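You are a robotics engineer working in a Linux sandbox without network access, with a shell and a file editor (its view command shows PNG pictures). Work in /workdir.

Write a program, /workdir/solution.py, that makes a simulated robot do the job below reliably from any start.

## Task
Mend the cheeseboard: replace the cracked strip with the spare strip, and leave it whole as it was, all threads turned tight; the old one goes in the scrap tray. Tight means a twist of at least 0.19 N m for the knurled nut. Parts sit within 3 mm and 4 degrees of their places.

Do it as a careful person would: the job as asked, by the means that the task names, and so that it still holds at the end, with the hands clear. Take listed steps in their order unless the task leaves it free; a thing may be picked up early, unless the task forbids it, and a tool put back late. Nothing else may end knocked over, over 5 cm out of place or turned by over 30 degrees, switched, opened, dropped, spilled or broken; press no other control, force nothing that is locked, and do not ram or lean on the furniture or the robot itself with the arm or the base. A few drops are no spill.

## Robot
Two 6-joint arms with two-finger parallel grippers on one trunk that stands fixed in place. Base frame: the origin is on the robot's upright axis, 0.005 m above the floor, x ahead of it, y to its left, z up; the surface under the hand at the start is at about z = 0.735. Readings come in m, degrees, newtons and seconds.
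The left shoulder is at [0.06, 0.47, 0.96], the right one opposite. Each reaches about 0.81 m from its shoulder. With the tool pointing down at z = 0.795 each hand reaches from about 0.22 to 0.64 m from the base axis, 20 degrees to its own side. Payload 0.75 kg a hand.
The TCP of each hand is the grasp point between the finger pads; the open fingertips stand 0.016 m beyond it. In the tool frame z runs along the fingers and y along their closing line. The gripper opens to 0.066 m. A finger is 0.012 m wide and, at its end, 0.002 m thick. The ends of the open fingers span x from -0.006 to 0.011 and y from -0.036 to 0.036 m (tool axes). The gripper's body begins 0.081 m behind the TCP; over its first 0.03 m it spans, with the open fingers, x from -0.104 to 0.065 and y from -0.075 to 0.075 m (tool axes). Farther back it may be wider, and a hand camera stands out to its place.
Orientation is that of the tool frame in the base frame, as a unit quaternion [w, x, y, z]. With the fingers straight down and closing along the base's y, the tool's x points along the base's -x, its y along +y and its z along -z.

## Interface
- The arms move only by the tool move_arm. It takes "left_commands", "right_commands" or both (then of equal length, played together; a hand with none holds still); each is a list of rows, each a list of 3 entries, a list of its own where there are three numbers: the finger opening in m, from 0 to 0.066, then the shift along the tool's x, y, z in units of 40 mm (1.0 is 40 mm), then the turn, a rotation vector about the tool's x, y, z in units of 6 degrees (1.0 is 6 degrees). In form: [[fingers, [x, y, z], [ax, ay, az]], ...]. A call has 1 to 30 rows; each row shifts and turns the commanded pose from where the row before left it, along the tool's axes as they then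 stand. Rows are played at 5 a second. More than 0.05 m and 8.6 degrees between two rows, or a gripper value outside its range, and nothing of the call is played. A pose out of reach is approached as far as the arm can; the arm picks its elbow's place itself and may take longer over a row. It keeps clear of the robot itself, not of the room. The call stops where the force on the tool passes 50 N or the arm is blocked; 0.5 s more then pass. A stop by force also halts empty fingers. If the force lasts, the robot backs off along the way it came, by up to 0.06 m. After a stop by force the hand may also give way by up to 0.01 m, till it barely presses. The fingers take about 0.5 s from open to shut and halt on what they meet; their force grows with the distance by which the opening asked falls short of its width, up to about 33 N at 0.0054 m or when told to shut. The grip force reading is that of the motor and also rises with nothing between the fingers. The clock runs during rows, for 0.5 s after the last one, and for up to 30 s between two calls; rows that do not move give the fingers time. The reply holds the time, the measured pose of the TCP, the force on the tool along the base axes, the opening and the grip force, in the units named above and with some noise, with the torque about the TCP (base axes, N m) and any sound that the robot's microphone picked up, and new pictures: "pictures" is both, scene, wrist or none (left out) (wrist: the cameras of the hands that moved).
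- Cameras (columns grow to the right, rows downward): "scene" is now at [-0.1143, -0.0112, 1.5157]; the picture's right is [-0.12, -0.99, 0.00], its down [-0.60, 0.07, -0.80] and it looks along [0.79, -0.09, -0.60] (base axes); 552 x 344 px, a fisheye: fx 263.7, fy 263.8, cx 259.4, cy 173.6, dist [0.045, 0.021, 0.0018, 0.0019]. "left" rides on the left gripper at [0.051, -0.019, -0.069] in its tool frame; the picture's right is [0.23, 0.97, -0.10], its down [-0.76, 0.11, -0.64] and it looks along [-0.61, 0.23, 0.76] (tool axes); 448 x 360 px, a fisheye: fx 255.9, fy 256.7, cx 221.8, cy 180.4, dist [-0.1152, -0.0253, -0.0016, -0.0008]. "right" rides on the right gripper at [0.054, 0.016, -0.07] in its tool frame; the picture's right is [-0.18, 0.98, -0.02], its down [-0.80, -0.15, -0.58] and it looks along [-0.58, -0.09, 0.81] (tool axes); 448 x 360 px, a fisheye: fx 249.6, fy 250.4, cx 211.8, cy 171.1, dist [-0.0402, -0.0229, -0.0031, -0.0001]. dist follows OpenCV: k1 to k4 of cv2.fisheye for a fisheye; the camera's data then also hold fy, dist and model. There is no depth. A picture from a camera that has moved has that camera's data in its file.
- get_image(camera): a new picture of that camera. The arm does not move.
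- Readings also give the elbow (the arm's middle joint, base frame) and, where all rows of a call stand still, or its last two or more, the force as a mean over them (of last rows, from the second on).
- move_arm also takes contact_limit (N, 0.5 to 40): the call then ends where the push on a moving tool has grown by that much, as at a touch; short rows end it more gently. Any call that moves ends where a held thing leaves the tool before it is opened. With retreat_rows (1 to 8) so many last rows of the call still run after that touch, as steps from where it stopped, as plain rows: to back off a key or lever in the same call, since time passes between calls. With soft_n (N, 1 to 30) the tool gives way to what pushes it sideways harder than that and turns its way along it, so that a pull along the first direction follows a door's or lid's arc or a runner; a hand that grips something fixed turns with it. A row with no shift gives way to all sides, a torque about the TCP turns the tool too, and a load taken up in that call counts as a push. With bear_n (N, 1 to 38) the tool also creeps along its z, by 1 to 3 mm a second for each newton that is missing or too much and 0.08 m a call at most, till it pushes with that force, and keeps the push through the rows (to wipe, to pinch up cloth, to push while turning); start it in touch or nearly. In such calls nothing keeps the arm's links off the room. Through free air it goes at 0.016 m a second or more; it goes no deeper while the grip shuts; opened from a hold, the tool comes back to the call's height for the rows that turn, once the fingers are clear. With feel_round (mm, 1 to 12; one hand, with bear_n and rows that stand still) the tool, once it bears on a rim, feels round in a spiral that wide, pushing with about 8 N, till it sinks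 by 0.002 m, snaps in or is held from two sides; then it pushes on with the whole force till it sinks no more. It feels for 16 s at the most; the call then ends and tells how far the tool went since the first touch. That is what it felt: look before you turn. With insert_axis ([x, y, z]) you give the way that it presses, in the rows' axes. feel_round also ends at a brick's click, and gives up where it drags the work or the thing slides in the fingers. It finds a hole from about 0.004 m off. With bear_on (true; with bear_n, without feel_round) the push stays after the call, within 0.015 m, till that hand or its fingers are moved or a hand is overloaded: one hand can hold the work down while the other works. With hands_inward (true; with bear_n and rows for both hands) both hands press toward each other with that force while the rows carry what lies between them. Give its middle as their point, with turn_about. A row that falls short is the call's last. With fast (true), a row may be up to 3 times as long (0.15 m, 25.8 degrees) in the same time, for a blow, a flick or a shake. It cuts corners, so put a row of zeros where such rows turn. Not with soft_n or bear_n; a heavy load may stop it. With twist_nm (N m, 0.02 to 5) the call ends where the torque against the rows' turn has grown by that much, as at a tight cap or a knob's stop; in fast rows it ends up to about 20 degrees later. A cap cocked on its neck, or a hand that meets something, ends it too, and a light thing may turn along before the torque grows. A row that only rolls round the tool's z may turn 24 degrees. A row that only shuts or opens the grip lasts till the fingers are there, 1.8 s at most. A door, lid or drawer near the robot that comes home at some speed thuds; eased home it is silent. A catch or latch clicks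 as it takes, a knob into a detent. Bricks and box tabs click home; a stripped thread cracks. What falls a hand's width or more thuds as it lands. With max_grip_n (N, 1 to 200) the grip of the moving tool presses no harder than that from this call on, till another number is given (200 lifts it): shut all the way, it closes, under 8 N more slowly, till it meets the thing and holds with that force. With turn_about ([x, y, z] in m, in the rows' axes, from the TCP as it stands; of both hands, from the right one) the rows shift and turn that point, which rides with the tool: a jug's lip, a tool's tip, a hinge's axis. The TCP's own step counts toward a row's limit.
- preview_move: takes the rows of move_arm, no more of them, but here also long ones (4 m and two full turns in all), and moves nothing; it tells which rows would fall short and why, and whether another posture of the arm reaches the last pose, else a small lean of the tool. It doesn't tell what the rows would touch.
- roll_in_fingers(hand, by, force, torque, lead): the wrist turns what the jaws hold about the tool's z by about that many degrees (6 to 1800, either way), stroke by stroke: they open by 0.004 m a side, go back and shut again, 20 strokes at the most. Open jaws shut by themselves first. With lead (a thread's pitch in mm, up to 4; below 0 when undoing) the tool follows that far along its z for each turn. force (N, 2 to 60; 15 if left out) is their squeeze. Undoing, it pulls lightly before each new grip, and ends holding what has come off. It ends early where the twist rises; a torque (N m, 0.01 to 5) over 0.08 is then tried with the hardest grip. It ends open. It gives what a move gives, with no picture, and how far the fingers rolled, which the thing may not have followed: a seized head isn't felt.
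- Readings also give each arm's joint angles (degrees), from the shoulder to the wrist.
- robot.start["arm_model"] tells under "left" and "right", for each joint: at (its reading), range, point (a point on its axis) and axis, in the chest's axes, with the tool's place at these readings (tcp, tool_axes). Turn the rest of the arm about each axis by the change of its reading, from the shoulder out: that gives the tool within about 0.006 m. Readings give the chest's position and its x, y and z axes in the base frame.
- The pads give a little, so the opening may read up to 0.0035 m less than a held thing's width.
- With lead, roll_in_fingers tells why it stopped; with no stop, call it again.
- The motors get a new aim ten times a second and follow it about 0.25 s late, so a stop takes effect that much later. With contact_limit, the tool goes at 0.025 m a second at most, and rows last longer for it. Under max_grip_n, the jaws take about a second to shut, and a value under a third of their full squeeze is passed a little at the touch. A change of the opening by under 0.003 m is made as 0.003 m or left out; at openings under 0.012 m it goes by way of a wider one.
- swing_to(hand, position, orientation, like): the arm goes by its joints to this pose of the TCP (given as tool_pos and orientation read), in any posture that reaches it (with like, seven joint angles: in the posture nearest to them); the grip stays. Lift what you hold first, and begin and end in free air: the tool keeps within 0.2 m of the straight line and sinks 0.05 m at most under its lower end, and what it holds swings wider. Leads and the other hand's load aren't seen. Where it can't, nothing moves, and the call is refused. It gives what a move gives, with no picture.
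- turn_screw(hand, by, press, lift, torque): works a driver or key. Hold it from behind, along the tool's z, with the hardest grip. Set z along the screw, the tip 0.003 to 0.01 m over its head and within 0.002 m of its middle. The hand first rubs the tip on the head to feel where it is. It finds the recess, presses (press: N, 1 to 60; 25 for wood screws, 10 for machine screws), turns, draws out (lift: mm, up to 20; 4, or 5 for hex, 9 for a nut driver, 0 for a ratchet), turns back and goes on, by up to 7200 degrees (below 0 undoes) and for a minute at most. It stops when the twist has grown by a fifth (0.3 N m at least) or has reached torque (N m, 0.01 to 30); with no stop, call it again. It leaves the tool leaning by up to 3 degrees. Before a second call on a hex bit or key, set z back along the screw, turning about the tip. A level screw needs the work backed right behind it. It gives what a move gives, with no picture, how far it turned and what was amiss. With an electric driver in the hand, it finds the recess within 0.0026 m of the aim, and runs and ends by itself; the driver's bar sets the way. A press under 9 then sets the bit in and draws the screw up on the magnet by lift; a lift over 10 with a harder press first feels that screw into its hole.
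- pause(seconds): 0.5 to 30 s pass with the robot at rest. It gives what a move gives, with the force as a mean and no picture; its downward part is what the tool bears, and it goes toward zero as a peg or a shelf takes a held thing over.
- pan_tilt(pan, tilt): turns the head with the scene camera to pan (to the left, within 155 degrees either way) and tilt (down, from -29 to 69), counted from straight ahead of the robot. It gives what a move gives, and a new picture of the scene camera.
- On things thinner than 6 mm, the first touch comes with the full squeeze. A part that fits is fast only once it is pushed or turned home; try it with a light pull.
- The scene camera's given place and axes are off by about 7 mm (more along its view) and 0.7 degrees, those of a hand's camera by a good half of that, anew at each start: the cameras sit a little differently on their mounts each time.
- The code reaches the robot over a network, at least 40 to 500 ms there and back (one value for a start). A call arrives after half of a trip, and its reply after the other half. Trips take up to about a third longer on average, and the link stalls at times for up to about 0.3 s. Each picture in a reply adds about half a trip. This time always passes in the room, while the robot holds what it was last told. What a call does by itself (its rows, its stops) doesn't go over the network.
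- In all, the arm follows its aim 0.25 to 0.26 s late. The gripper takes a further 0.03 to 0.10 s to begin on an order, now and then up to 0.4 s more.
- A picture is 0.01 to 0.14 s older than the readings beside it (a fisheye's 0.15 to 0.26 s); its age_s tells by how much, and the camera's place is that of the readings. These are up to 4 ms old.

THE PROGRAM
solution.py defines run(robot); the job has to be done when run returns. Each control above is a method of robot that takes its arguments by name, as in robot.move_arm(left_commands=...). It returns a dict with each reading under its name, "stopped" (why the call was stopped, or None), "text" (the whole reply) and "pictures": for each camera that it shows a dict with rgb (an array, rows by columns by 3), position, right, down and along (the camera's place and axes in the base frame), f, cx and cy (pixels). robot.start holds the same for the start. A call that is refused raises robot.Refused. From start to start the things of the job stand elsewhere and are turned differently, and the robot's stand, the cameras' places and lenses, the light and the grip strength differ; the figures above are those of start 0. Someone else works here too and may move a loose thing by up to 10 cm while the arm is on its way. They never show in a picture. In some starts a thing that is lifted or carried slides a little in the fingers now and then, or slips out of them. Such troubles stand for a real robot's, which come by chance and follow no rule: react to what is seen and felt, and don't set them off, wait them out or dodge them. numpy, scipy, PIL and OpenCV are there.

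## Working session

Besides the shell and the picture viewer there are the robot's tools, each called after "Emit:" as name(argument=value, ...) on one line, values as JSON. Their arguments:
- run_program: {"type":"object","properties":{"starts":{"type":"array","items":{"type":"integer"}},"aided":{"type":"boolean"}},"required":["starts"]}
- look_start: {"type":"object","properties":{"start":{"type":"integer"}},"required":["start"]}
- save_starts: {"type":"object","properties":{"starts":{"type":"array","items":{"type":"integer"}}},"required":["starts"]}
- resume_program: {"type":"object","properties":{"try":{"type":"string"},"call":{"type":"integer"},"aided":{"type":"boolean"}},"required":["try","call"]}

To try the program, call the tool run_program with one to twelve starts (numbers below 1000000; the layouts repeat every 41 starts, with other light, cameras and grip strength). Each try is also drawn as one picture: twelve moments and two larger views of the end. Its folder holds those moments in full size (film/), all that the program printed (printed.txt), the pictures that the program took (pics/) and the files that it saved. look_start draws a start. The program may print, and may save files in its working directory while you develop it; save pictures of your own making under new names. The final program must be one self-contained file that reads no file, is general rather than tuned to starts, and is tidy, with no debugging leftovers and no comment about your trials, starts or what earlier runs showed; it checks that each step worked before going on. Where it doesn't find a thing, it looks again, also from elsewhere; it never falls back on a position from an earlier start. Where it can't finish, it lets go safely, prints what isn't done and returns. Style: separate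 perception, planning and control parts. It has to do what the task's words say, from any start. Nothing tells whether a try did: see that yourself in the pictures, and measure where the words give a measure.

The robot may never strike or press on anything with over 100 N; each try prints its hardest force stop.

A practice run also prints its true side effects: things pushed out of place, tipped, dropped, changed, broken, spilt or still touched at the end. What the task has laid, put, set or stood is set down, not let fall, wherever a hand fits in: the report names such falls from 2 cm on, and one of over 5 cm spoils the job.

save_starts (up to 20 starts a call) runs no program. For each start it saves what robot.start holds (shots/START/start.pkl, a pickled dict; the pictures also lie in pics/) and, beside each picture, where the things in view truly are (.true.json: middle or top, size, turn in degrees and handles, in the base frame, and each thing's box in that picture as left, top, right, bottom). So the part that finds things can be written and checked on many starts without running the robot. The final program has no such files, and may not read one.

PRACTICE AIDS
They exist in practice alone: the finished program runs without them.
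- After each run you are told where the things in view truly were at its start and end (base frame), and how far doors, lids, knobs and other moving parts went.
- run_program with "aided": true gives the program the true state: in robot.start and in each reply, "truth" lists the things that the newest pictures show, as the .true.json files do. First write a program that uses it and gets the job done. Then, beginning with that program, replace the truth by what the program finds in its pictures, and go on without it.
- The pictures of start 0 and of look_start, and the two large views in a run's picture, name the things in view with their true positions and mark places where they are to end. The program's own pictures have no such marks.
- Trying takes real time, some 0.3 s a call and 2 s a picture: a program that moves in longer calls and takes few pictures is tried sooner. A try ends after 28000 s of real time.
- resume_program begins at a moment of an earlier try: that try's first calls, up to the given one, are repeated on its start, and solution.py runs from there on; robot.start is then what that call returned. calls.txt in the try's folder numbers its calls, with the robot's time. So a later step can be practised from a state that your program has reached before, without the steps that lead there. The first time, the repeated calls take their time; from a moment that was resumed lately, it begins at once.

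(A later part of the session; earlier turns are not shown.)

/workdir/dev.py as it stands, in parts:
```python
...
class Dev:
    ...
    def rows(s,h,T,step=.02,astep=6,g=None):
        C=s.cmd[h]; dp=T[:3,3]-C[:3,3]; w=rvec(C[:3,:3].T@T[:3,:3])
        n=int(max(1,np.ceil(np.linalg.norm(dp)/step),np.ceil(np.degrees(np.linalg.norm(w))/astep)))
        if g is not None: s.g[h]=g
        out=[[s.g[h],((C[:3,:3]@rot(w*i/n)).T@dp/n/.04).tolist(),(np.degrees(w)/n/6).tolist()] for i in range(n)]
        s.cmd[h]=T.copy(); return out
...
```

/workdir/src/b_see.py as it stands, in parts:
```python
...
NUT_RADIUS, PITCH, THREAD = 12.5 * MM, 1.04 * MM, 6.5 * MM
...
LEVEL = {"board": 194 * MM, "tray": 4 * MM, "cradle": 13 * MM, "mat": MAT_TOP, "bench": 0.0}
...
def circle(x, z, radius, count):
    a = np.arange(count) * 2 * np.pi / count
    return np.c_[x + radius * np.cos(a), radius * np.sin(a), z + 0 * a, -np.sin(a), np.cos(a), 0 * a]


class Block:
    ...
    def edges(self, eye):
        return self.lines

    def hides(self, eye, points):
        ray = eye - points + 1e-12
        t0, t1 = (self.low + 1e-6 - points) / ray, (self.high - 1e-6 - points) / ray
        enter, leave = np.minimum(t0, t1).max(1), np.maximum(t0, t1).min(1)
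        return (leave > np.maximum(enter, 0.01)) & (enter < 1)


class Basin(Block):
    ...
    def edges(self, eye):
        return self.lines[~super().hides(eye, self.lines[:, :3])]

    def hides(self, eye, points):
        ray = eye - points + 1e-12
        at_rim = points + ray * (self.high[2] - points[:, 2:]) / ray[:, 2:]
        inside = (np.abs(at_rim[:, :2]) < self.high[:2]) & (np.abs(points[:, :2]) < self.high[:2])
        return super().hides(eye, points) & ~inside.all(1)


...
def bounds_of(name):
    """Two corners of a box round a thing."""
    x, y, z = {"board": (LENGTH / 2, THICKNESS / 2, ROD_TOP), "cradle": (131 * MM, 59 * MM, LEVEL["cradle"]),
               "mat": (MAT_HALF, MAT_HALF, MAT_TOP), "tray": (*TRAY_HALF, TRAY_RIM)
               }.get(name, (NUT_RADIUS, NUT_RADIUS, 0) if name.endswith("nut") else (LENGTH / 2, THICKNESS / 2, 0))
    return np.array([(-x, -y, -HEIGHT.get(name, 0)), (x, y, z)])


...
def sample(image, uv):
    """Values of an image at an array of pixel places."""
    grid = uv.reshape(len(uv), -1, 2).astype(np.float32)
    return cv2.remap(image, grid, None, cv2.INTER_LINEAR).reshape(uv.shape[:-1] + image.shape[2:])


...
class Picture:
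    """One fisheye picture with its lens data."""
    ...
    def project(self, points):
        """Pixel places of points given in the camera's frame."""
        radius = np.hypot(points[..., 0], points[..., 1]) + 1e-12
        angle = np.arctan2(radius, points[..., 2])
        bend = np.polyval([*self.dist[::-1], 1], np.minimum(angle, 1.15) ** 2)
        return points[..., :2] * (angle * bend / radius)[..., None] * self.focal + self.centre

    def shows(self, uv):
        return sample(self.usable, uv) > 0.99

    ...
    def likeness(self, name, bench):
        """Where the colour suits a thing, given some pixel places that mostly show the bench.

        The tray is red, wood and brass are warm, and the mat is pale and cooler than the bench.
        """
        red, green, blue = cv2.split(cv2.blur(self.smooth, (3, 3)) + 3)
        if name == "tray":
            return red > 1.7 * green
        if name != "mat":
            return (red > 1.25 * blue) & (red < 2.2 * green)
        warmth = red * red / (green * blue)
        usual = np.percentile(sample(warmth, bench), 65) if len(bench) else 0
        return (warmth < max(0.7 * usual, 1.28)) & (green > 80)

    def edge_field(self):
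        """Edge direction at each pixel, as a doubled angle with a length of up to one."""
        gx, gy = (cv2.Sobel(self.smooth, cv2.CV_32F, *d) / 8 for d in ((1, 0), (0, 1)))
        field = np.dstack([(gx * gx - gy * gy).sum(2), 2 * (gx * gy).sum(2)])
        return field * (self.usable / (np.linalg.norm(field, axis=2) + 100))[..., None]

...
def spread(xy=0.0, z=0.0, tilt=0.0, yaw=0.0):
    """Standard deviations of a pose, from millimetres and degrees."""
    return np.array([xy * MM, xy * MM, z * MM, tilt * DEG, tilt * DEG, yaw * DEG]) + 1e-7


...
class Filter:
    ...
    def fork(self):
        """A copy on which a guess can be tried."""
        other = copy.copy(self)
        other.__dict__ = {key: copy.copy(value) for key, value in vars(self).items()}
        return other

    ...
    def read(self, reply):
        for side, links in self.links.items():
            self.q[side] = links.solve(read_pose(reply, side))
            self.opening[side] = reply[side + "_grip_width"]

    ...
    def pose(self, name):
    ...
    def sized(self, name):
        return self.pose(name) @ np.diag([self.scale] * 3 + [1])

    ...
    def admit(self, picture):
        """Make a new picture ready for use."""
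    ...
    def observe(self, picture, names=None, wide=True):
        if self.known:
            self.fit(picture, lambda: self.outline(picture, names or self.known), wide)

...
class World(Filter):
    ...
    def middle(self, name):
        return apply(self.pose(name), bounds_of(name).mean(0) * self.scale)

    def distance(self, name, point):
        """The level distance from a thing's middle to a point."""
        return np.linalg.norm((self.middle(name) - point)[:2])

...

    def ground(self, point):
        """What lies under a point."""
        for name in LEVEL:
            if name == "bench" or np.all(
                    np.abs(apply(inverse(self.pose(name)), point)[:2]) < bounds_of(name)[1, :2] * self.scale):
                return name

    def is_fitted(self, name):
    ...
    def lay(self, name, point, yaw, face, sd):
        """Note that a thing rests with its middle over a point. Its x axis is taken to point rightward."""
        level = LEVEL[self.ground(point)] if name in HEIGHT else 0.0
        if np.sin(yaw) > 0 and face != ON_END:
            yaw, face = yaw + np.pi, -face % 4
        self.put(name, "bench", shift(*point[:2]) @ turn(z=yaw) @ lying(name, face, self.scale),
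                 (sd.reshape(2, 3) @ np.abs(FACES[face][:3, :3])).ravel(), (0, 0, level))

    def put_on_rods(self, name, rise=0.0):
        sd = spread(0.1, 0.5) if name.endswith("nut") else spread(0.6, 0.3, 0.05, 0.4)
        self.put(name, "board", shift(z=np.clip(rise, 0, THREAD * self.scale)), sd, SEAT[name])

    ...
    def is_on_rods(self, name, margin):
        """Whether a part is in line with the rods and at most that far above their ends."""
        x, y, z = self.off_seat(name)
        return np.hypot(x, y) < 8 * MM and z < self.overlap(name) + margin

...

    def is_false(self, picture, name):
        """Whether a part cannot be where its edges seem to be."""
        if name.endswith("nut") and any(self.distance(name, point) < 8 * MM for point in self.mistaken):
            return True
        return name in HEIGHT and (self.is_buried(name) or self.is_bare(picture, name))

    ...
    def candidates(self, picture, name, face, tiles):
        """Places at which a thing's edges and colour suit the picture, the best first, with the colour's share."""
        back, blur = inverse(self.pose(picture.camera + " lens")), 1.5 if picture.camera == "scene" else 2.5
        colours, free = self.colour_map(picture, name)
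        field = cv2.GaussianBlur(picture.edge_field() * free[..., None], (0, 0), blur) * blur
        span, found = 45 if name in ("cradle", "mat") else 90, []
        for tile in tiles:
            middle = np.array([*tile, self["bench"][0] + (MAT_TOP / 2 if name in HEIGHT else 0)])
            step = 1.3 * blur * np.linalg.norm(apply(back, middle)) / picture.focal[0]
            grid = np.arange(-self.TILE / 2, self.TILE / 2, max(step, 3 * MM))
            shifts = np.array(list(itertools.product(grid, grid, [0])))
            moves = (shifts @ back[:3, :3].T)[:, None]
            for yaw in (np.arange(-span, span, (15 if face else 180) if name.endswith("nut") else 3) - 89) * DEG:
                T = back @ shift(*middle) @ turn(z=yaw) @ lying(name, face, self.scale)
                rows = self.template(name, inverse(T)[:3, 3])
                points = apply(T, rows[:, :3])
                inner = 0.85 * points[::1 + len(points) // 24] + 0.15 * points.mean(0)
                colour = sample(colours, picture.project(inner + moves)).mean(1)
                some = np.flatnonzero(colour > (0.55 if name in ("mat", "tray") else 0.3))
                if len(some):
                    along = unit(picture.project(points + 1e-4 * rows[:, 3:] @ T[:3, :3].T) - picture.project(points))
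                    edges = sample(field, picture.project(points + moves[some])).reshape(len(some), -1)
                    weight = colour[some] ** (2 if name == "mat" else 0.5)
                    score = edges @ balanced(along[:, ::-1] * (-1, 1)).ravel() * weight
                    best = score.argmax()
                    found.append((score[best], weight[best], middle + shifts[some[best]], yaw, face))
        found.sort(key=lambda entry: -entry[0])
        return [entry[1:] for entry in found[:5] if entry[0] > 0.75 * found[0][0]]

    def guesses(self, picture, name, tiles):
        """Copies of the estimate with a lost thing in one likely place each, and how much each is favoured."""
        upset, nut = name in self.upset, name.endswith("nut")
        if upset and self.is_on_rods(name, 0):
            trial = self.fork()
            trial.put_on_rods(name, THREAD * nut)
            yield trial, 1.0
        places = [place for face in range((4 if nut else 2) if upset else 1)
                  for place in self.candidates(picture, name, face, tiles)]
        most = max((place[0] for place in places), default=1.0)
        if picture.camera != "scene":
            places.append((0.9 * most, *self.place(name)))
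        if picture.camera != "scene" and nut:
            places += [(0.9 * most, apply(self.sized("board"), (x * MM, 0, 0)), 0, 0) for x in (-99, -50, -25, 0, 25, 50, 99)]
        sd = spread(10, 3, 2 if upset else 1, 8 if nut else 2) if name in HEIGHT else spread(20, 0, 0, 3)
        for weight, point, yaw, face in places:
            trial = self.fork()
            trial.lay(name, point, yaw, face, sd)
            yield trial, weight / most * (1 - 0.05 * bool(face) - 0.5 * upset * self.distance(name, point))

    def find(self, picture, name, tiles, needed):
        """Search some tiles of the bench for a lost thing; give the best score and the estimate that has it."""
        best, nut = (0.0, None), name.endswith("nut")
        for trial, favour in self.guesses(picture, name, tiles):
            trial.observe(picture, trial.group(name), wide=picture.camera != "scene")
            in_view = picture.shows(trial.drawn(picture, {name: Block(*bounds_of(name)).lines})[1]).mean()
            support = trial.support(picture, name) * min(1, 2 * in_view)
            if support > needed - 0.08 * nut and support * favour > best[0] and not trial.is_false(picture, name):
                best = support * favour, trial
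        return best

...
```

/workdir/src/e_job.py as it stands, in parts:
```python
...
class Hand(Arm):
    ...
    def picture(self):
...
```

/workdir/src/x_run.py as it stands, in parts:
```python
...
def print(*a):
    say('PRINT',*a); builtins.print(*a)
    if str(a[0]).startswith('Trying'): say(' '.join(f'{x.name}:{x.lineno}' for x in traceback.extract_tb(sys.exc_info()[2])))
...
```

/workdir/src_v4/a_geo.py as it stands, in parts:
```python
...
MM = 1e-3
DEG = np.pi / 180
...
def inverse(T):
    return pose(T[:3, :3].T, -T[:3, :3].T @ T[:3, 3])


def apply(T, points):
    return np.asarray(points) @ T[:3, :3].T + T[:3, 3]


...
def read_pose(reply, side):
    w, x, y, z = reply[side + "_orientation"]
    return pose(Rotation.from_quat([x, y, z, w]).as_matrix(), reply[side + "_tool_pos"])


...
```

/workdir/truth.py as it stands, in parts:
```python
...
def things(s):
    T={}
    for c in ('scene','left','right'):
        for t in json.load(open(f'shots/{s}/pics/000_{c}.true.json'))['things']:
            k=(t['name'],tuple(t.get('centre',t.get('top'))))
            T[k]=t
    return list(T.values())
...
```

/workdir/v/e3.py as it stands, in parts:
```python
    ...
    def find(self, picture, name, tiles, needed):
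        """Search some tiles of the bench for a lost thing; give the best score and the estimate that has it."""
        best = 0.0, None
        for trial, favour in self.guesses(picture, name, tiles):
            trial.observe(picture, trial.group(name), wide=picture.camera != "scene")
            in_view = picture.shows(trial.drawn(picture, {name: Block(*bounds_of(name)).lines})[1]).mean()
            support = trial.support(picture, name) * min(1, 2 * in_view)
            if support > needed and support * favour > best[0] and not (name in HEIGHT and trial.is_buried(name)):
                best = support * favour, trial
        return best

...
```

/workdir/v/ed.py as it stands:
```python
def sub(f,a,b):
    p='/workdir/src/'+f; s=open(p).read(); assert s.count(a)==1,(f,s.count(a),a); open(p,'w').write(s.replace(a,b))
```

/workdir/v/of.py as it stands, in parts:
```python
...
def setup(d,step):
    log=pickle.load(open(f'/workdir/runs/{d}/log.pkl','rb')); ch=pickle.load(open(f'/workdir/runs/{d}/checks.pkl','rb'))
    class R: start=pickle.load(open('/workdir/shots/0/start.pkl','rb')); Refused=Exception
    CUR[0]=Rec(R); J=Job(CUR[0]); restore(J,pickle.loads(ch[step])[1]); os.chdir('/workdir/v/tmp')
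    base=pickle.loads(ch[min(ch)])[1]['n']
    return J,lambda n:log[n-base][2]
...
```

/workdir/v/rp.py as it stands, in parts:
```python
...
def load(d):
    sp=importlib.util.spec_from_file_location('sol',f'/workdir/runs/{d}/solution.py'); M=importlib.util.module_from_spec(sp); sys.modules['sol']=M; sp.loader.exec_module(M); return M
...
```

```bash
cd /workdir; cat v/of.py; echo ------; cat v/rp.py; echo ------; cat v/dr.py; echo -----; cat src/x_e15.py; echo -----; cat src/x_run.py; echo ----; cat b.sh ck.sh fin.sh
```

```text
"""offline: state of RUN at a step, then a search in the picture of a call"""
import sys,os,pickle,time; sys.path.insert(0,'/workdir/src')
import x_run; from x_run import *
def setup(d,step):
    log=pickle.load(open(f'/workdir/runs/{d}/log.pkl','rb')); ch=pickle.load(open(f'/workdir/runs/{d}/checks.pkl','rb'))
    class R: start=pickle.load(open('/workdir/shots/0/start.pkl','rb')); Refused=Exception
    CUR[0]=Rec(R); J=Job(CUR[0]); restore(J,pickle.loads(ch[step])[1]); os.chdir('/workdir/v/tmp')
    base=pickle.loads(ch[min(ch)])[1]['n']
    return J,lambda n:log[n-base][2]
if __name__=='__main__':
    J,rep=setup('028_start82',7)
    for n in (451,454):
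        W=J.world.fork(); W.lose('maple'); W.upset.add('maple'); W.read(rep(n)); t=time.time(); OUT.clear()
        print(W.search(Picture('left',rep(n)['pictures']['left']),'maple',.48),time.time()-t); builtins.print('\n'.join(OUT[:-1]))
------
"""replay a run with its own solution.py; hook(M) may patch the module"""
import sys,os,pickle,importlib.util,builtins
def load(d):
    sp=importlib.util.spec_from_file_location('sol',f'/workdir/runs/{d}/solution.py'); M=importlib.util.module_from_spec(sp); sys.modules['sol']=M; sp.loader.exec_module(M); return M
def replay(d,M,last=10**6):
    log=pickle.load(open(f'/workdir/runs/{d}/log.pkl','rb'))
    class R:
        class Refused(Exception): pass
        start=log[0][2]; i=0
        def __getattr__(s,n):
            def f(**k):
                s.i+=1
                if s.i>last: sys.stdout.flush(); os._exit(0)
                assert log[s.i][0]==n and set(k)==set(log[s.i][1]),s.i
                return log[s.i][2]
            return f
    os.chdir('/workdir/v/tmp'); M.run(R())
------
import sys,re,glob,pickle,numpy as np
for d in sorted(glob.glob(f'/workdir/runs/{sys.argv[1]}*')):
    t=open(d+'/out.txt').read(); L=pickle.load(open(d+'/log.pkl','rb')); base=int(re.search(r'call (\d+)',t)[1])
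    b=[x for r in L for x in r[2].get('truth') or [] if x['name']=='rod strip'][0]
    for m in re.finditer(r'DROPPED (\w+ nut)(.*?)(?=DROPPED|$)',t,re.S):
        s=m[2]; n=int(re.search(r'call (\d+)',s)[1]); s=s.split('droptest')[0]
        pics=[k+base for k in range(n-base,len(L)) if L[k][2].get('pictures')]
        nuts={(tuple((np.subtract(x['centre'],b['centre'])[:2]*1000).round().astype(int).tolist()),x['tilt']) for k in pics[:2] for x in L[k-base][2]['truth'] if x['name']=='knurled nut'}
        print(d[-3:],m[1],'pics',pics[:7],'true',sorted(nuts,key=lambda x:x[0][1])[:1],'GOT' if 'PRINT got' in s else 'FAIL')
        if len(sys.argv)>2:
            for l in re.findall(r'find .*',s)[:4]: print('     ',re.sub(' +',' ',l)[:80])
            F=[(np.nan_to_num(np.array(x[2].split(),float),nan=.22).mean().round(2),)+x for x in re.findall(r'face (\d) (\S+) \[(.*?)\].*?tilt (\d+)',s)]
            for f in sorted(F[:30],reverse=True)[:2]: print('      ',*f)
-----
from x_run import *
Job.TRIES=3
def droptest(J,name):
    W=J.world; left=J.left; rng=np.random.default_rng(J.robot.n)
    J.attempt(J.fetch,name); s=Strokes(W,name)
    off=rng.normal(0,2.5*MM,2); h=rng.uniform(3,20)*MM
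    goal=W.seat(name)@shift(*off,W.overlap(name)+h)@turn(z=s.last-heading(left.hold))@left.hold
    left.travel(shift(z=15*MM)@goal); left.move(goal); left.grip(left.opening+3.2*MM); left.held=None; W.drop(name); J.robot.pause(seconds=2)
    say('DROPPED',name,off/MM,h/MM)
def recover(J,name):
    J.left.back_off(); J.attempt(J.fetch,name); t=true_of(J.world,J.left.reply,name); print('got',name,t and t['tilt']); J.park()
_steps=Job.steps
Job.steps=lambda s:_steps(s)[:3]+[(f,n) for n in ('near nut','far nut')*2 for f in (droptest,recover)]
_att=Job.attempt
Job.attempt=lambda s,f,n:f(s,n) if f in (droptest,recover) else _att(s,f,n)
-----
from e_job import *
import sys, pickle, traceback, copy, base64, zlib, time
np.set_printoptions(precision=2,suppress=True,linewidth=220)
CHECK=None
OUT=[]
def say(*a): OUT.append(' '.join(f'{x:.2f}' if isinstance(x,float) else str(x) for x in a))
def v6(T): return np.r_[T[:3,3]*1000,rotvec(T)/DEG]
class Rec:
    def __init__(s,robot):
        s._r=robot; s.start=robot.start; s.Refused=robot.Refused; s.log=[('start',{},robot.start)]; s.base=0
    @property
    def n(s): return s.base+len(s.log)-1
    def __getattr__(s,n):
        def f(**k):
            r=getattr(s._r,n)(**k); s.log.append((n,k,r))
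            if r.get('stopped'): say('   STOP',s.n,r['stopped'])
            ex=[l for l in r['text'].split('\n') if not l.startswith(('left_','right_','chest','head','clock','taken','left joints allow','right joints allow','stop'))]
            if any(ex): say('   TEXT',s.n,ex)
            return r
        return f
def overlay(W,pic,k=2):
    im=cv2.resize(pic.rgb[...,::-1],None,fx=k,fy=k,interpolation=cv2.INTER_CUBIC)
    o=W.outline(pic,W.known) if W.known else {}
    for j,(n,rows) in enumerate(o.items()):
        if len(rows):
            for u in W.drawn(pic,{n:rows})[1]: cv2.circle(im,tuple(int(round(a*16)) for a in (u+.5)*k-.5),16,[(0,255,0),(255,255,0),(255,0,255),(0,255,255)][j%4],-1,cv2.LINE_AA,4)
    return im
TN={'cradle':'board cradle','board':'rod strip','cracked':'cracked strip','spare':'spare strip','maple':'maple board strip','handle':'handle strip','near nut':'knurled nut','far nut':'knurled nut','mat':'repair parts board','tray':'scrap tray'}
def true_of(W,r,name):
    c=[t for t in r.get('truth') or [] if t['name']==TN[name] and 'centre' in t]
    p=W.pose(name)[:3,3]
    return min(c,key=lambda t:np.linalg.norm(p-t['centre'])) if c else None
def note(self,*a):
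    r=self.reply; s=self.side; say(self.robot.n,*a,'| F',r[s+'_wrist_force'],r[s+'_ft_torque'],'w',round(r[s+'_grip_width']*1000,1))
Hand.note=note
_take=World.take_in; CUR=[None]
def take_in(W,p,held,target=None):
    R=CUR[0]; r=R.log[-1][2]; n=R.n; t0=time.process_time()
    try: return _take(W,p,held,target)
    finally:
        dt=time.process_time()-t0
        sup=[(k,W.support(p,k)) for k in W.known if W.things[k].parent not in('board','cradle')]
        say(n,'t',round(r['clock']),f'look{p.camera[0]} {dt:.1f}s',target or '',' '.join(f'{k[:6]}:{v:.2f}' for k,v in sup if v==v),'| hold %s'%v6(inverse(W.pose(held))@W.pose(p.camera)@shift(*PINCH)@turn(x=np.pi)) if held else '')
        ex=[]
        for k in W.things:
            t=true_of(W,r,k)
            if t and k in HEIGHT:
                d=(W.middle(k)-t['centre'])/MM
                if np.abs(d).max()>9 or t['tilt']>1 or k==held: ex.append(f"{k} d{d.round()} tilt{t['tilt']} yaw{t['yaw']}")
        if ex: say('      truth',*ex)
        cv2.imwrite(f'o{n:03d}.jpg',overlay(W,p))
World.take_in=take_in
_find=World.find
def find(W,p,name,*a_,**k):
    a=W.middle(name); sc,T=_find(W,p,name,*a_,**k); V=T or W
    cv2.imwrite(f'o{CUR[0].n:03d}.jpg',overlay(V,p))
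    say('   find',p.camera,name,bool(T),'moved',((V.middle(name)-a)/MM).round(),'yaw %.0f face %d'%(V.place(name)[1]/DEG,V.face(name)),'support %.2f'%V.support(p,name) if T else '','scale %.3f'%V.scale); return sc,T
World.find=find
import builtins
def print(*a):
    say('PRINT',*a); builtins.print(*a)
    if str(a[0]).startswith('Trying'): say(' '.join(f'{x.name}:{x.lineno}' for x in traceback.extract_tb(sys.exc_info()[2])))
EV=[]; DEPTH_=[0]
def _rec(cls,name,args):
    f=getattr(cls,name)
    def g(s,*a,**k):
        if not DEPTH_[0] and CUR[0] is not None: EV.append((CUR[0].n,name,args(s,*a,**k)))
        DEPTH_[0]+=1
        try: return f(s,*a,**k)
        finally: DEPTH_[0]-=1
    setattr(cls,name,g)
_rec(World,'take_in',lambda s,p,h,t=None:(p.camera,h,t)); _rec(World,'search',lambda s,p,t,n:(p.camera,None,t)); _rec(World,'spot',lambda s,p,n:()); _rec(World,'lay',lambda s,n,*a:(n,)); _rec(World,'lose',lambda s,n,*a:(n,))
_rec(World,'put_on_rods',lambda s,n,rise=None:(n,None if rise is None else rise-s.off_seat(n)[2])); _rec(Hand,'take_over',lambda s,n:(n,s.side))
def state(J):
    W=J.world
    return dict(W={k:v for k,v in W.__dict__.items() if k not in('things','links')},things={k:{a:b for a,b in t.__dict__.items() if a!='solids'} for k,t in W.things.items()},
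      arms=[{k:v for k,v in a.__dict__.items() if k not in('robot','world','links','reply')} for a in (J.left,J.right)],J={k:v for k,v in J.__dict__.items() if k not in('robot','world','left','right')},n=J.robot.n)
def restore(J,S):
    W=J.world; W.__dict__.update(S['W']); W.upset=W.__dict__.pop('fallen',W.upset); J.__dict__.update(S['J']); J.robot.base=S['n']
    for k,d in S['things'].items(): W.things[k]=Thing(k,d['parent'],d['anchor'],d['local']); W.things[k].__dict__.update(d)
    for a,d in zip((J.left,J.right),S['arms']): a.__dict__.update(d)
def experiment(J,i): return False
def run(robot):
    R=CUR[0]=Rec(robot)
    if CHECK: R.start={**R.start,**pickle.loads(zlib.decompress(base64.b64decode(START0)))}
    J=Job(R); first=0; checks={}
    try:
        if CHECK:
            first,S=pickle.loads(zlib.decompress(base64.b64decode(CHECK))); restore(J,S)
        for i,(f,*a) in enumerate(J.steps()):
            if i<first: continue
            checks[i]=pickle.dumps((i,state(J))); say('=== step',i,f.__name__,*a,'call',R.n,'t',R.log[-1][2].get('clock'))
            if experiment(J,i): break
            J.attempt(f,*a)
        else: J.withdraw()
        print('end',R.n)
    except Exception: say(traceback.format_exc()); print('step',i,traceback.format_exc().split('\n')[-2])
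    finally:
        pickle.dump(R.log,open('log.pkl','wb')); pickle.dump(EV,open('events.pkl','wb')); pickle.dump(checks,open('checks.pkl','wb')); open('out.txt','w').write('\n'.join(OUT)+'\n')
World.dbg=lambda W,f,y,s,T,n:say('   face',f,round(y/DEG),np.array(s),'tilt',round(np.arccos(T.pose(n)[2,2])/DEG),(T.middle(n)/MM).round())
----
#!/bin/bash
cd /workdir; ./mk.sh a_geo.py b_see.py c_plan.py d_ctl.py e_job.py x_run.py "$@"
#!/bin/bash
# ck.sh RUN step : write src/x_ck.py with the job's state at that step
python3 -c "
import pickle,zlib,base64
c=pickle.load(open('/workdir/runs/$1/checks.pkl','rb'))[$2]; print('call',pickle.loads(c)[1]['n'])
s=pickle.load(open('/workdir/runs/028_start118/log.pkl','rb'))[0][2]
s={k:s[k] for k in('arm_model','chest position','pictures')}
for p in s['pictures'].values(): p['rgb']=p['rgb'][:30,:30]*0
z=lambda b:base64.b64encode(zlib.compress(b)).decode()
open('/workdir/src/x_ck.py','w').write('CHECK=%r\nSTART0=%r\n'%(z(c),z(pickle.dumps(s))))"
#!/bin/bash
cd /workdir; ./mk.sh a_geo.py b_see.py c_plan.py d_ctl.py e_job.py
grep -v -E '^ *self\.(note|dbg)\(' solution.py > v/s.tmp && mv v/s.tmp solution.py; python3 -m py_compile solution.py
```

```bash
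cd /workdir; cat v/ns3.py; echo -----; cat v/mo.py; echo ----; python v/dr.py 041
```

```text
import sys; sys.path.insert(0,'/workdir/v')
from ns2 import *
ims=[]
for f in ('035_start67','040_start143','040_start147','040_start156'):
    E=[e for e in pickle.load(open(f'/workdir/v/ns_{f}.pkl','rb')) if e['parent']=='board' and e['name']=='far nut' and e['n']>500]
    e=E[1]; p=mk(e); T=e['T']; c=p.project(apply(T,[(0,0,-0.007)]))[0].round().astype(int); k=4
    ds=[(a,b) for a in np.arange(-1.5,1.6,.25) for b in np.arange(-1.5,1.6,.25)]
    d=max(ds,key=lambda x:strength(p,T,circle(0,0,12.5*MM,90),x))
    im=cv2.resize((255*(p.rgb[c[1]-42:c[1]+42,c[0]-42:c[0]+42,::-1]/255)**0.6).astype(np.uint8),None,fx=k,fy=k,interpolation=cv2.INTER_CUBIC); raw=im.copy()
    for col,rows in (((0,255,255),circle(0,0,12.5*MM,30)),((255,255,0),circle(0,-11*MM,12.5*MM,30)),((0,255,0),circle(0,-15*MM,7.5*MM,24))):
        for u in p.project(apply(T,rows[:,:3]))+d: cv2.circle(im,tuple(int(round(a*16)) for a in (u-c+42+.5)*k-.5),16,col,-1,cv2.LINE_AA,4)
    ims.append(np.vstack([raw,im]))
cv2.imwrite('/workdir/v/m.png',np.hstack(ims))
-----
import sys,cv2,numpy as np,pickle,functools
cols=int(sys.argv[1]); k=float(sys.argv[2]); ims=[]
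ld=functools.cache(lambda r:pickle.load(open(f'/workdir/runs/{r}/log.pkl','rb')))
for a in sys.argv[3:]:
    if '_' in a: run=a; continue
    im=cv2.imread(f'/workdir/runs/{run}/{a}.jpg') if a[0]=='o' else list(ld(run)[int(a)][2]['pictures'].values())[0]['rgb'][...,::-1]
    im=cv2.resize(im,(int(448*k),int(360*k)),interpolation=cv2.INTER_AREA if k<=1 else cv2.INTER_CUBIC)
    cv2.putText(im,run[-3:]+':'+a,(5,18),0,0.55,(0,255,255),2); ims.append(im)
while len(ims)%cols: ims.append(ims[0]*0)
cv2.imwrite('/workdir/v/m.png',np.vstack([np.hstack(ims[i:i+cols]) for i in range(0,len(ims),cols)]))
----
125 near nut pics [224, 227, 230, 233, 236, 239, 242] true [((84, 42), 90)] FAIL
126 near nut pics [216, 219, 222, 224, 227, 231, 239] true [((3, 80), 0)] GOT
126 far nut pics [260, 264, 267, 271, 274, 277, 280] true [] FAIL
128 near nut pics [244, 247, 250, 252, 255, 259, 266] true [((5, 76), 0)] GOT
128 far nut pics [287, 290, 293, 296, 299, 302, 305] true [((-145, 151), 90)] FAIL
129 near nut pics [216, 219, 222, 225, 231, 235, 238] true [((-8, 62), 35)] GOT
129 far nut pics [279, 282, 285, 288] true [((8, -138), 63)] FAIL
130 near nut pics [312, 315, 318, 321, 324] true [((-403, 88), 180)] FAIL
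131 near nut pics [218, 221, 224, 227] true [((-66, 12), 90)] FAIL
133 near nut pics [294, 297, 300, 303, 306, 309, 312] true [((154, 264), 0)] FAIL
```

```bash
cd /workdir; cp -r src src_v5; python v/mo.py 4 0.8 041_start125 224 227 230 233 041_start133 294 297 300 303 041_start128 287 290 293 296; python v/dr.py 041 v | cut -c1-110 | grep -A6 -E "^(125|133|128 far|129 far)"
```

```text
125 near nut pics [224, 227, 230, 233, 236, 239, 242] true [((84, 42), 90)] FAIL
      find left near nut False moved [0. 0. 0.] yaw -45 face 0 scale 1.029
      find left near nut False moved [0. 0. 0.] yaw -45 face 0 scale 1.029
      find left near nut False moved [0. 0. 0.] yaw -45 face 0 scale 1.029
      find left near nut False moved [0. 0. 0.] yaw -45 face 0 scale 1.029
       0.28 2 45 0.26 0.3  145
       0.24 0 45 0.29 0.19 34
--
128 far nut pics [287, 290, 293, 296, 299, 302, 305] true [((-145, 151), 90)] FAIL
      find left far nut False moved [0. 0. 0.] yaw -154 face 0 scale 1.004
      find left far nut False moved [0. 0. 0.] yaw -154 face 0 scale 1.004
      find left far nut False moved [0. 0. 0.] yaw -154 face 0 scale 1.004
      find left far nut True moved [ 12. 111. -0.] yaw -0 face 0 support 0.49 scale 1.
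       0.16 0 90 0.38 0.13 0.05 0.06 47
       0.14 2 90  0.41  0.08 -0.01  0.06 133
--
129 far nut pics [279, 282, 285, 288] true [((8, -138), 63)] FAIL
      find left far nut False moved [0. 0. 0.] yaw -62 face 0 scale 0.988
      find left far nut True moved [-110. -96. -187.] yaw 179 face 1 support 0.43 scal
       0.18 2 90 0.17 0.19 134
       0.18 2 0 0.23 0.13 132
130 near nut pics [312, 315, 318, 321, 324] true [((-403, 88), 180)] FAIL
      find left near nut False moved [0. 0. 0.] yaw -49 face 0 scale 1.003
--
133 near nut pics [294, 297, 300, 303, 306, 309, 312] true [((154, 264), 0)] FAIL
      find left near nut False moved [0. 0. 0.] yaw -60 face 0 scale 1.065
      find left near nut False moved [0. 0. 0.] yaw -60 face 0 scale 1.065
      find left near nut False moved [0. 0. 0.] yaw -60 face 0 scale 1.065
      find left near nut True moved [ 4. 43. 1.] yaw 0 face 0 support 0.45 scale 1.066
       0.4 1 0 0.56 0.43  nan 90
       0.3 1 60  nan 0.47  nan 90
```

View /workdir/v/m.png

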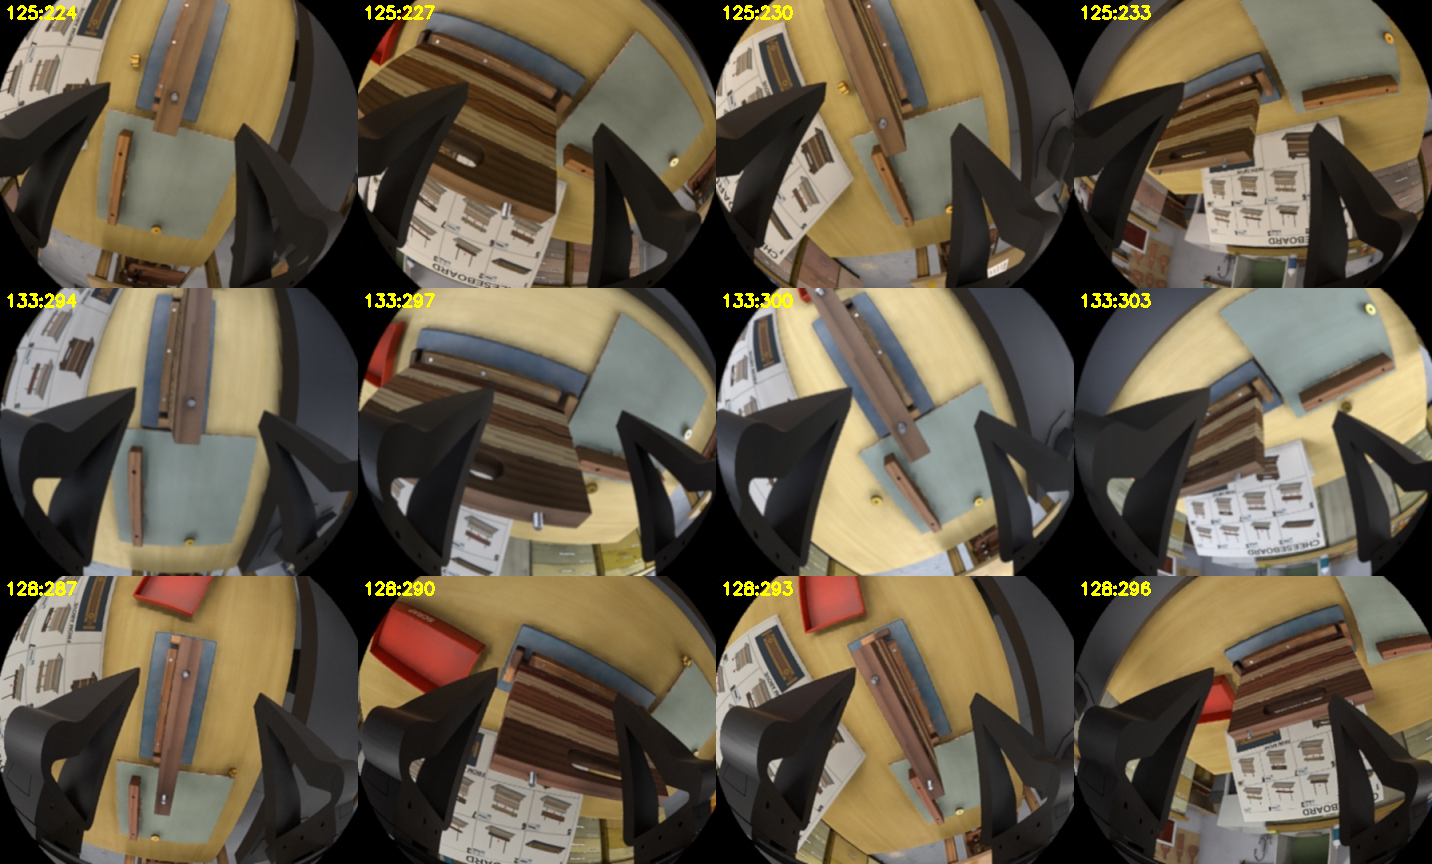

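```bash
cd /workdir; cat > v/gb.py <<'E'
import sys,cv2,numpy as np,pickle,functools
ld=functools.cache(lambda r:pickle.load(open(f'/workdir/runs/{r}/log.pkl','rb')))
ims=[]
for a in sys.argv[1:]:
    if '_' in a: run=a; continue
    rgb=list(ld(run)[int(a)][2]['pictures'].values())[0]['rgb']
    gain = 200 / max(np.percentile(rgb.max(2), 85), 40)
    s=cv2.GaussianBlur(rgb.astype(np.float32)*np.float32(gain),(0,0),1.2)+8
    r,g,b=cv2.split(s); f=np.log(g/b)
    im=cv2.applyColorMap(np.clip(f*200,0,255).astype(np.uint8),cv2.COLORMAP_TURBO)
    ims.append(cv2.resize(im,None,fx=.7,fy=.7,interpolation=cv2.INTER_AREA))
while len(ims)%4: ims.append(ims[0]*0)
cv2.imwrite('/workdir/v/m.png',np.vstack([np.hstack(ims[i:i+4]) for i in range(0,len(ims),4)]))
E
python v/gb.py 041_start125 224 230 041_start133 300 303 041_start128 287 290 041_start129 279 282 041_start131 218 221 041_start126 216 260
```

```text
(no output)
```

View /workdir/v/m.png

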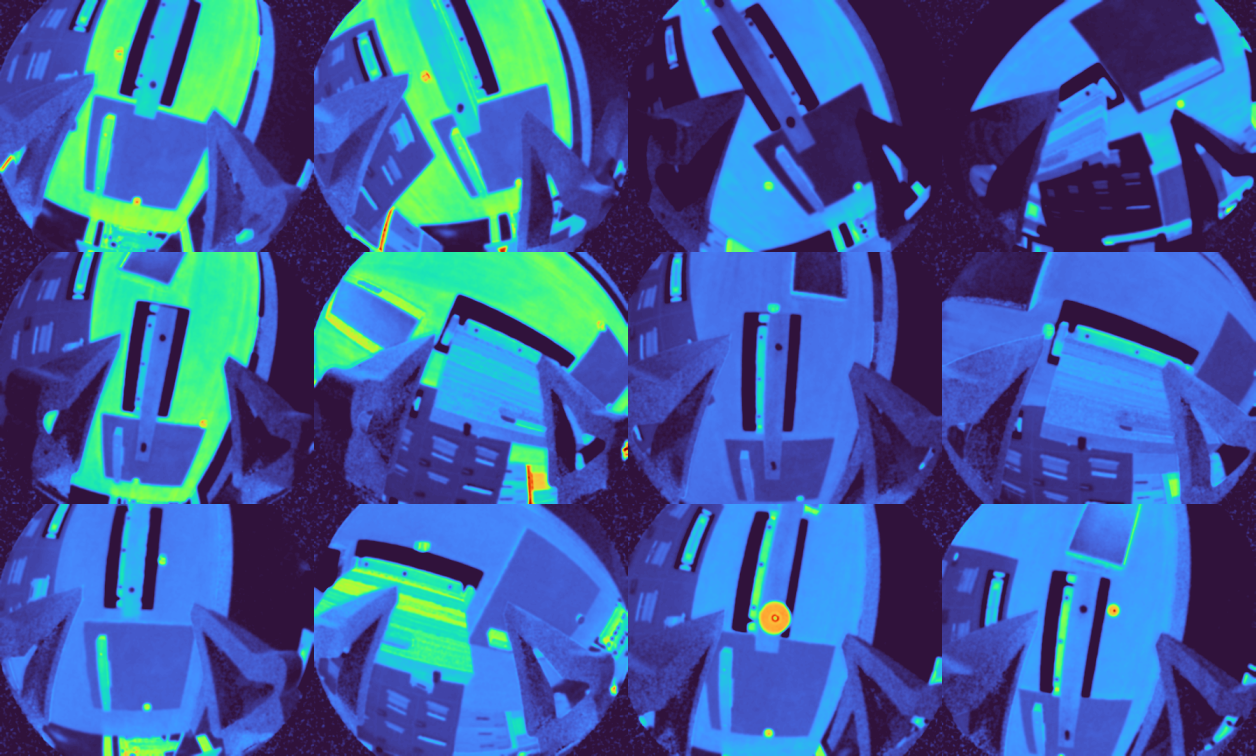

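```bash
cd /workdir; python - <<'E'
import json,glob,numpy as np,collections
C=collections.Counter(); rows=[]
for s in range(41):
    T={}
    for f in glob.glob(f'shots/{s}/pics/*.true.json')+glob.glob(f'shots/{s}/*.true.json'):
        j=json.load(open(f)); j=j if isinstance(j,list) else j.get('things',j)
        for t in j: T[t['name']]=t
    C.update(T.keys())
    lf=[t for k,t in T.items() if 'leaf' in k or 'instr' in k]
    if s==0: print(lf)
    if lf and 'board cradle' in T:
        c=T['board cradle']; l=lf[0]; y=np.radians(c['yaw']); 
        if np.sin(y)>0: y+=np.pi
        d=np.subtract(l['centre'],c['centre']); R=np.array([[np.cos(y),np.sin(y)],[-np.sin(y),np.cos(y)]])
        rows.append([*(R@d[:2]),d[2],(l['yaw']-np.degrees(y)+45)%90-45,*l['size'],*l['centre'][:2]])
print(C); rows=np.array(rows); np.set_printoptions(precision=3,suppress=True); print(len(rows)); print(np.percentile(rows,[0,10,50,90,100],axis=0))
E
```

```text
[]
Counter({'rod strip': 40, 'padauk board strip': 40, 'maple board strip': 40, 'spare strip': 40, 'handle strip': 40, 'knurled nut': 40, 'cracked strip': 40, 'scrap tray': 40, 'board cradle': 39, 'repair parts board': 33, 'leaflet': 14, 'finishing pyramid': 1, 'workshop drawing': 1})
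14
[[ -0.107   0.207   0.114 -12.      0.42    0.193   0.265   0.582  -0.031]
 [ -0.103   0.25    0.115  -8.7     0.42    0.193   0.265   0.608  -0.009]
 [ -0.032   0.262   0.116  -2.      0.42    0.193   0.265   0.653   0.165]
 [  0.096   0.285   0.117   6.4     0.42    0.193   0.265   0.697   0.239]
 [  0.102   0.291   0.117  12.      0.42    0.193   0.265   0.721   0.256]]
```

View /workdir/start0/pics/000_scene.png

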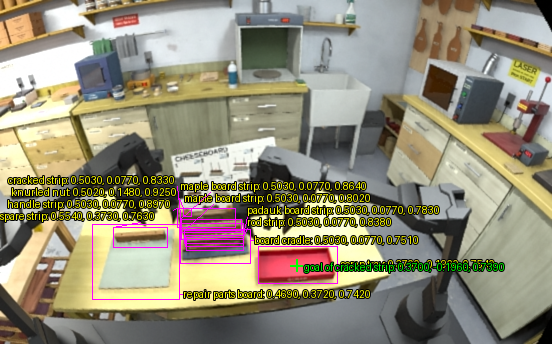

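```bash
cd /workdir; cat src/a_geo.py | sed -n 1,80p; cat v/ed.py; python - <<'E'
import sys; sys.path.insert(0,'/workdir/v'); from ed import sub
sub('b_see.py','''        The tray is red, wood and brass are warm, and the mat is pale and cooler than the bench.''','''        The tray is red, wood is warm, and the mat is pale and cooler than the bench.''')
sub('b_see.py','''    def edge_field(self):''','''    def gleam(self, centres, radius):
        """How much yellower some balls in the camera's frame look than what is round them, and than most of them."""
        _, green, blue = cv2.split(cv2.blur(self.smooth, (3, 3)) + 8)
        uv, size = self.project(centres), self.focal[0] * radius / np.linalg.norm(centres, axis=1)
        inner, outer = (sample(np.log(green / blue), uv[:, None] + size[:, None, None] * circle(0, 0, share, 12)[:, :2])
                        for share in (0.6, 1.6))
        inner, outer, shown = inner.mean(1), np.percentile(outer, 75, axis=1), self.shows(uv)
        return shown * (inner - np.maximum(outer, np.percentile(inner[shown], 80) if shown.any() else 0))

    def edge_field(self):''')
sub('b_see.py','''    def ground(self, point):
        """What lies under a point."""
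        for name in LEVEL:
            if name == "bench" or np.all(
                    np.abs(apply(inverse(self.pose(name)), point)[:2]) < bounds_of(name)[1, :2] * self.scale):
                return name
''','''    def is_over(self, name, points):
        return name == "bench" or np.all(
            np.abs(apply(inverse(self.pose(name)), points)[..., :2]) < bounds_of(name)[1, :2] * self.scale, axis=-1)

    def ground(self, point):
        """What lies under a point."""
        return next(name for name in LEVEL if self.is_over(name, point))
''')
sub('b_see.py','''    def is_false(self, picture, name):
        """Whether a part cannot be where its edges seem to be."""
        if name.endswith("nut") and any(self.distance(name, point) < 8 * MM for point in self.mistaken):
            return True
''','''    def is_false(self, picture, name):
        """Whether a part cannot be where its edges seem to be."""
''')
sub('b_see.py','''(np.arange(-span, span, (15 if face else 180) if name.endswith("nut") else 3) - 89) * DEG''','''(np.arange(-span, span, 3) - 89) * DEG''')
sub('b_see.py','''        upset, nut = name in self.upset, name.endswith("nut")
        if upset and self.is_on_rods(name, 0):
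            trial = self.fork()
            trial.put_on_rods(name, THREAD * nut)
            yield trial, 1.0
        places = [place for face in range((4 if nut else 2) if upset else 1)
                  for place in self.candidates(picture, name, face, tiles)]
''','''        upset = name in self.upset
        if upset and self.is_on_rods(name, 0):
            trial = self.fork()
            trial.put_on_rods(name)
            yield trial, 1.0
        places = [place for face in range(1 + upset) for place in self.candidates(picture, name, face, tiles)]
''')
sub('b_see.py','''        if picture.camera != "scene" and nut:
            places += [(0.9 * most, apply(self.sized("board"), (x * MM, 0, 0)), 0, 0) for x in (-99, -50, -25, 0, 25, 50, 99)]
        sd = spread(10, 3, 2 if upset else 1, 8 if nut else 2) if name''','''        sd = spread(10, 3, 2 if upset else 1, 2) if name''')
sub('b_see.py','''    def find(self, picture, name, tiles, needed):
        """Search some tiles of the bench for a lost thing; give the best score and the estimate that has it."""
        best, nut = (0.0, None), name.endswith("nut")
''','''    def find_nut(self, picture, name, needed):
        """A nut can roll far, and from afar it shows by the colour of its brass rather than by its edges."""
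        trial, last = self.fork(), self.middle(name)
        trial.observe(picture)
        lens, moves = trial.pose(picture.camera + " lens"), np.mgrid[-80:81, -80:81, :1].reshape(3, -1).T * 4 * MM
        points = moves + (*last[:2], trial["bench"][0] + 11 * MM)
        points[:, 2] += np.select([trial.is_over(ground, points) for ground in LEVEL], [*LEVEL.values()]) * self.scale
        scores = picture.gleam(apply(inverse(lens), points), NUT_RADIUS) * (1 - 1.5 * np.linalg.norm(moves, axis=1))
        for other in trial.known:
            back = np.linalg.inv(trial.sized(other))
            for solid in trial.things[other].solids:
                scores[solid.hides(apply(back, lens[:3, 3]), apply(back, points))] = 0
        for point in self.mistaken + [trial.middle(other) for other in trial.known if other.endswith("nut")]:
            scores[np.linalg.norm(points - point, axis=1) < 16 * MM] = 0
        trial.lay(name, points[scores.argmax()], 0, 0, spread(4, 2, 1, 1))
        if trial.is_on_rods(name, 0):
            trial.put_on_rods(name, THREAD)
        return (scores.max(), trial) if scores.max() > needed - self.LEAST else (0.0, None)

    def find(self, picture, name, tiles, needed):
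        """Search some tiles of the bench for a lost thing; give the best score and the estimate that has it."""
        if name.endswith("nut"):
            return self.find_nut(picture, name, needed)
        best = 0.0, None
''')
sub('b_see.py','''support > needed - 0.08 * nut and''','''support > needed and''')
E
cat > v/gl.py <<'E'
import sys,re,glob; sys.path.insert(0,'/workdir/v')
from of import *
pr=builtins.print
for d in sorted(glob.glob('/workdir/runs/041*')):
    run=d.split('/')[-1]; t=open(d+'/out.txt').read()
    for m in re.finditer(r'=== step (\d+) recover (\w+ nut) call (\d+)',t):
        J,rep=setup(run,int(m[1])); name=m[2]; n=int(m[3]); pics=[]
        try:
            while len(pics)<9:
                n+=1
                if rep(n).get('pictures'): pics.append(n)
        except IndexError: pass
        other=J.world.middle('near nut' if name=='far nut' else 'far nut')
        tr=[np.array(x['centre']) for k in pics[:4] for x in rep(k)['truth'] if x['name']=='knurled nut' and np.linalg.norm(other-x['centre'])>0.03]
        out=[]
        for k in pics:
            cam=list(rep(k)['pictures'])[0]
            if cam!='scene' and rep(k)[cam+'_tool_pos'][2]<0.92: continue
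            W=J.world.fork(); W.read(rep(k)); p=Picture(cam,rep(k)['pictures'][cam]); W.admit(p); t0=time.time()
            s,T=W.find_nut(p,name,0); e=T.distance(name,tr[0])/MM if tr else -1
            W.mistaken=[T.middle(name)]; s2,T2=W.find_nut(p,name,0)
            out.append(f'{cam[0]}{k}:{s:.2f}@{e:.0f}/{s2:.2f}')
        pr(run[-3:],name,*out)
E
OMP_NUM_THREADS=1 python v/gl.py
```

```text
"""Mend the cheeseboard: swap the cracked strip for the spare and tighten both nuts.

The file has five parts: geometry, perception, planning, control and the job itself.
Lengths are in metres and angles in radians unless a name says otherwise.
"""

import contextlib
import copy
import functools
import itertools

import cv2
import numpy as np
from scipy.spatial import cKDTree
from scipy.spatial.transform import Rotation

MM = 1e-3
DEG = np.pi / 180


class Trouble(Exception):
    """A step could not be done or could not be confirmed."""


# ======================================================================================
# Geometry
# ======================================================================================

def unit(v):
    v = np.asarray(v, float)
    return v / (np.linalg.norm(v, axis=-1, keepdims=True) + 1e-12)


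def rot(vector):
    return cv2.Rodrigues(np.array(vector, float))[0]


def rotvec(R):
    return Rotation.from_matrix(R[:3, :3]).as_rotvec()


def pose(R=np.eye(3), p=(0, 0, 0)):
    T = np.eye(4)
    T[:3, :3], T[:3, 3] = R[:3, :3], p
    return T


def shift(x=0.0, y=0.0, z=0.0):
    return pose(p=(x, y, z))


def turn(x=0.0, y=0.0, z=0.0):
    return pose(rot((x, y, z)))


def nudge(twist):
    return pose(rot(twist[3:]), twist[:3])


def inverse(T):
    return pose(T[:3, :3].T, -T[:3, :3].T @ T[:3, 3])


def apply(T, points):
    return np.asarray(points) @ T[:3, :3].T + T[:3, 3]


def heading(T):
    return np.arctan2(T[1, 0], T[0, 0])


def wrap(angle, period=2 * np.pi):
    return (angle + period / 2) % period - period / 2


def between(A, B, share):
    w = rotvec(A[:3, :3].T @ B[:3, :3])
    return pose(A[:3, :3] @ rot(w * share), A[:3, 3] + share * (B[:3, 3] - A[:3, 3]))


def sub(f,a,b):
    p='/workdir/src/'+f; s=open(p).read(); assert s.count(a)==1,(f,s.count(a),a); open(p,'w').write(s.replace(a,b))
125 near nut l224:0.19@7/0.06 l227:0.15@280/0.11 l230:0.27@3/0.08 l233:0.03@26/0.02 s236:0.09@309/0.07 l239:0.19@9/0.08
126 near nut l216:0.61@2/0.13 l219:0.58@3/0.12 l222:0.59@3/0.14 l224:0.55@3/0.15 l227:0.57@10/0.34
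126 far nut l260:0.50@-1/0.14
128 near nut l244:0.27@2/0.05 l247:0.24@4/0.05 l250:0.25@7/0.04 l252:0.23@2/0.03 l255:0.29@8/0.19
128 far nut l287:0.12@5/0.05 l290:0.07@8/0.07 l293:0.03@316/0.02 l296:0.10@463/0.03 l299:0.20@5/0.10 l302:0.06@537/0.05 l305:0.12@123/0.11 l308:0.17@5/0.06
129 near nut l216:0.28@1/0.08 l219:0.27@9/0.19 l222:0.27@10/0.08 l225:0.30@6/0.09 l231:0.30@6/0.08 l235:0.30@6/0.08 l238:0.29@6/0.09 l240:0.27@10/0.09 l243:0.26@5/0.06
129 far nut l279:0.22@4/0.12 l282:0.19@8/0.04
130 near nut l312:0.11@472/0.11 l315:0.02@400/-0.00 l318:0.09@730/0.06 l321:0.07@730/0.07 l324:0.07@740/0.04
131 near nut l218:0.27@3/0.14 l221:0.09@6/-0.00
133 near nut l294:0.02@437/0.01 l297:0.24@1/0.12 l300:0.20@1/0.04 l303:0.22@1/0.09 l306:0.09@492/0.07 l309:0.09@507/0.07 l312:0.24@1/0.06
```

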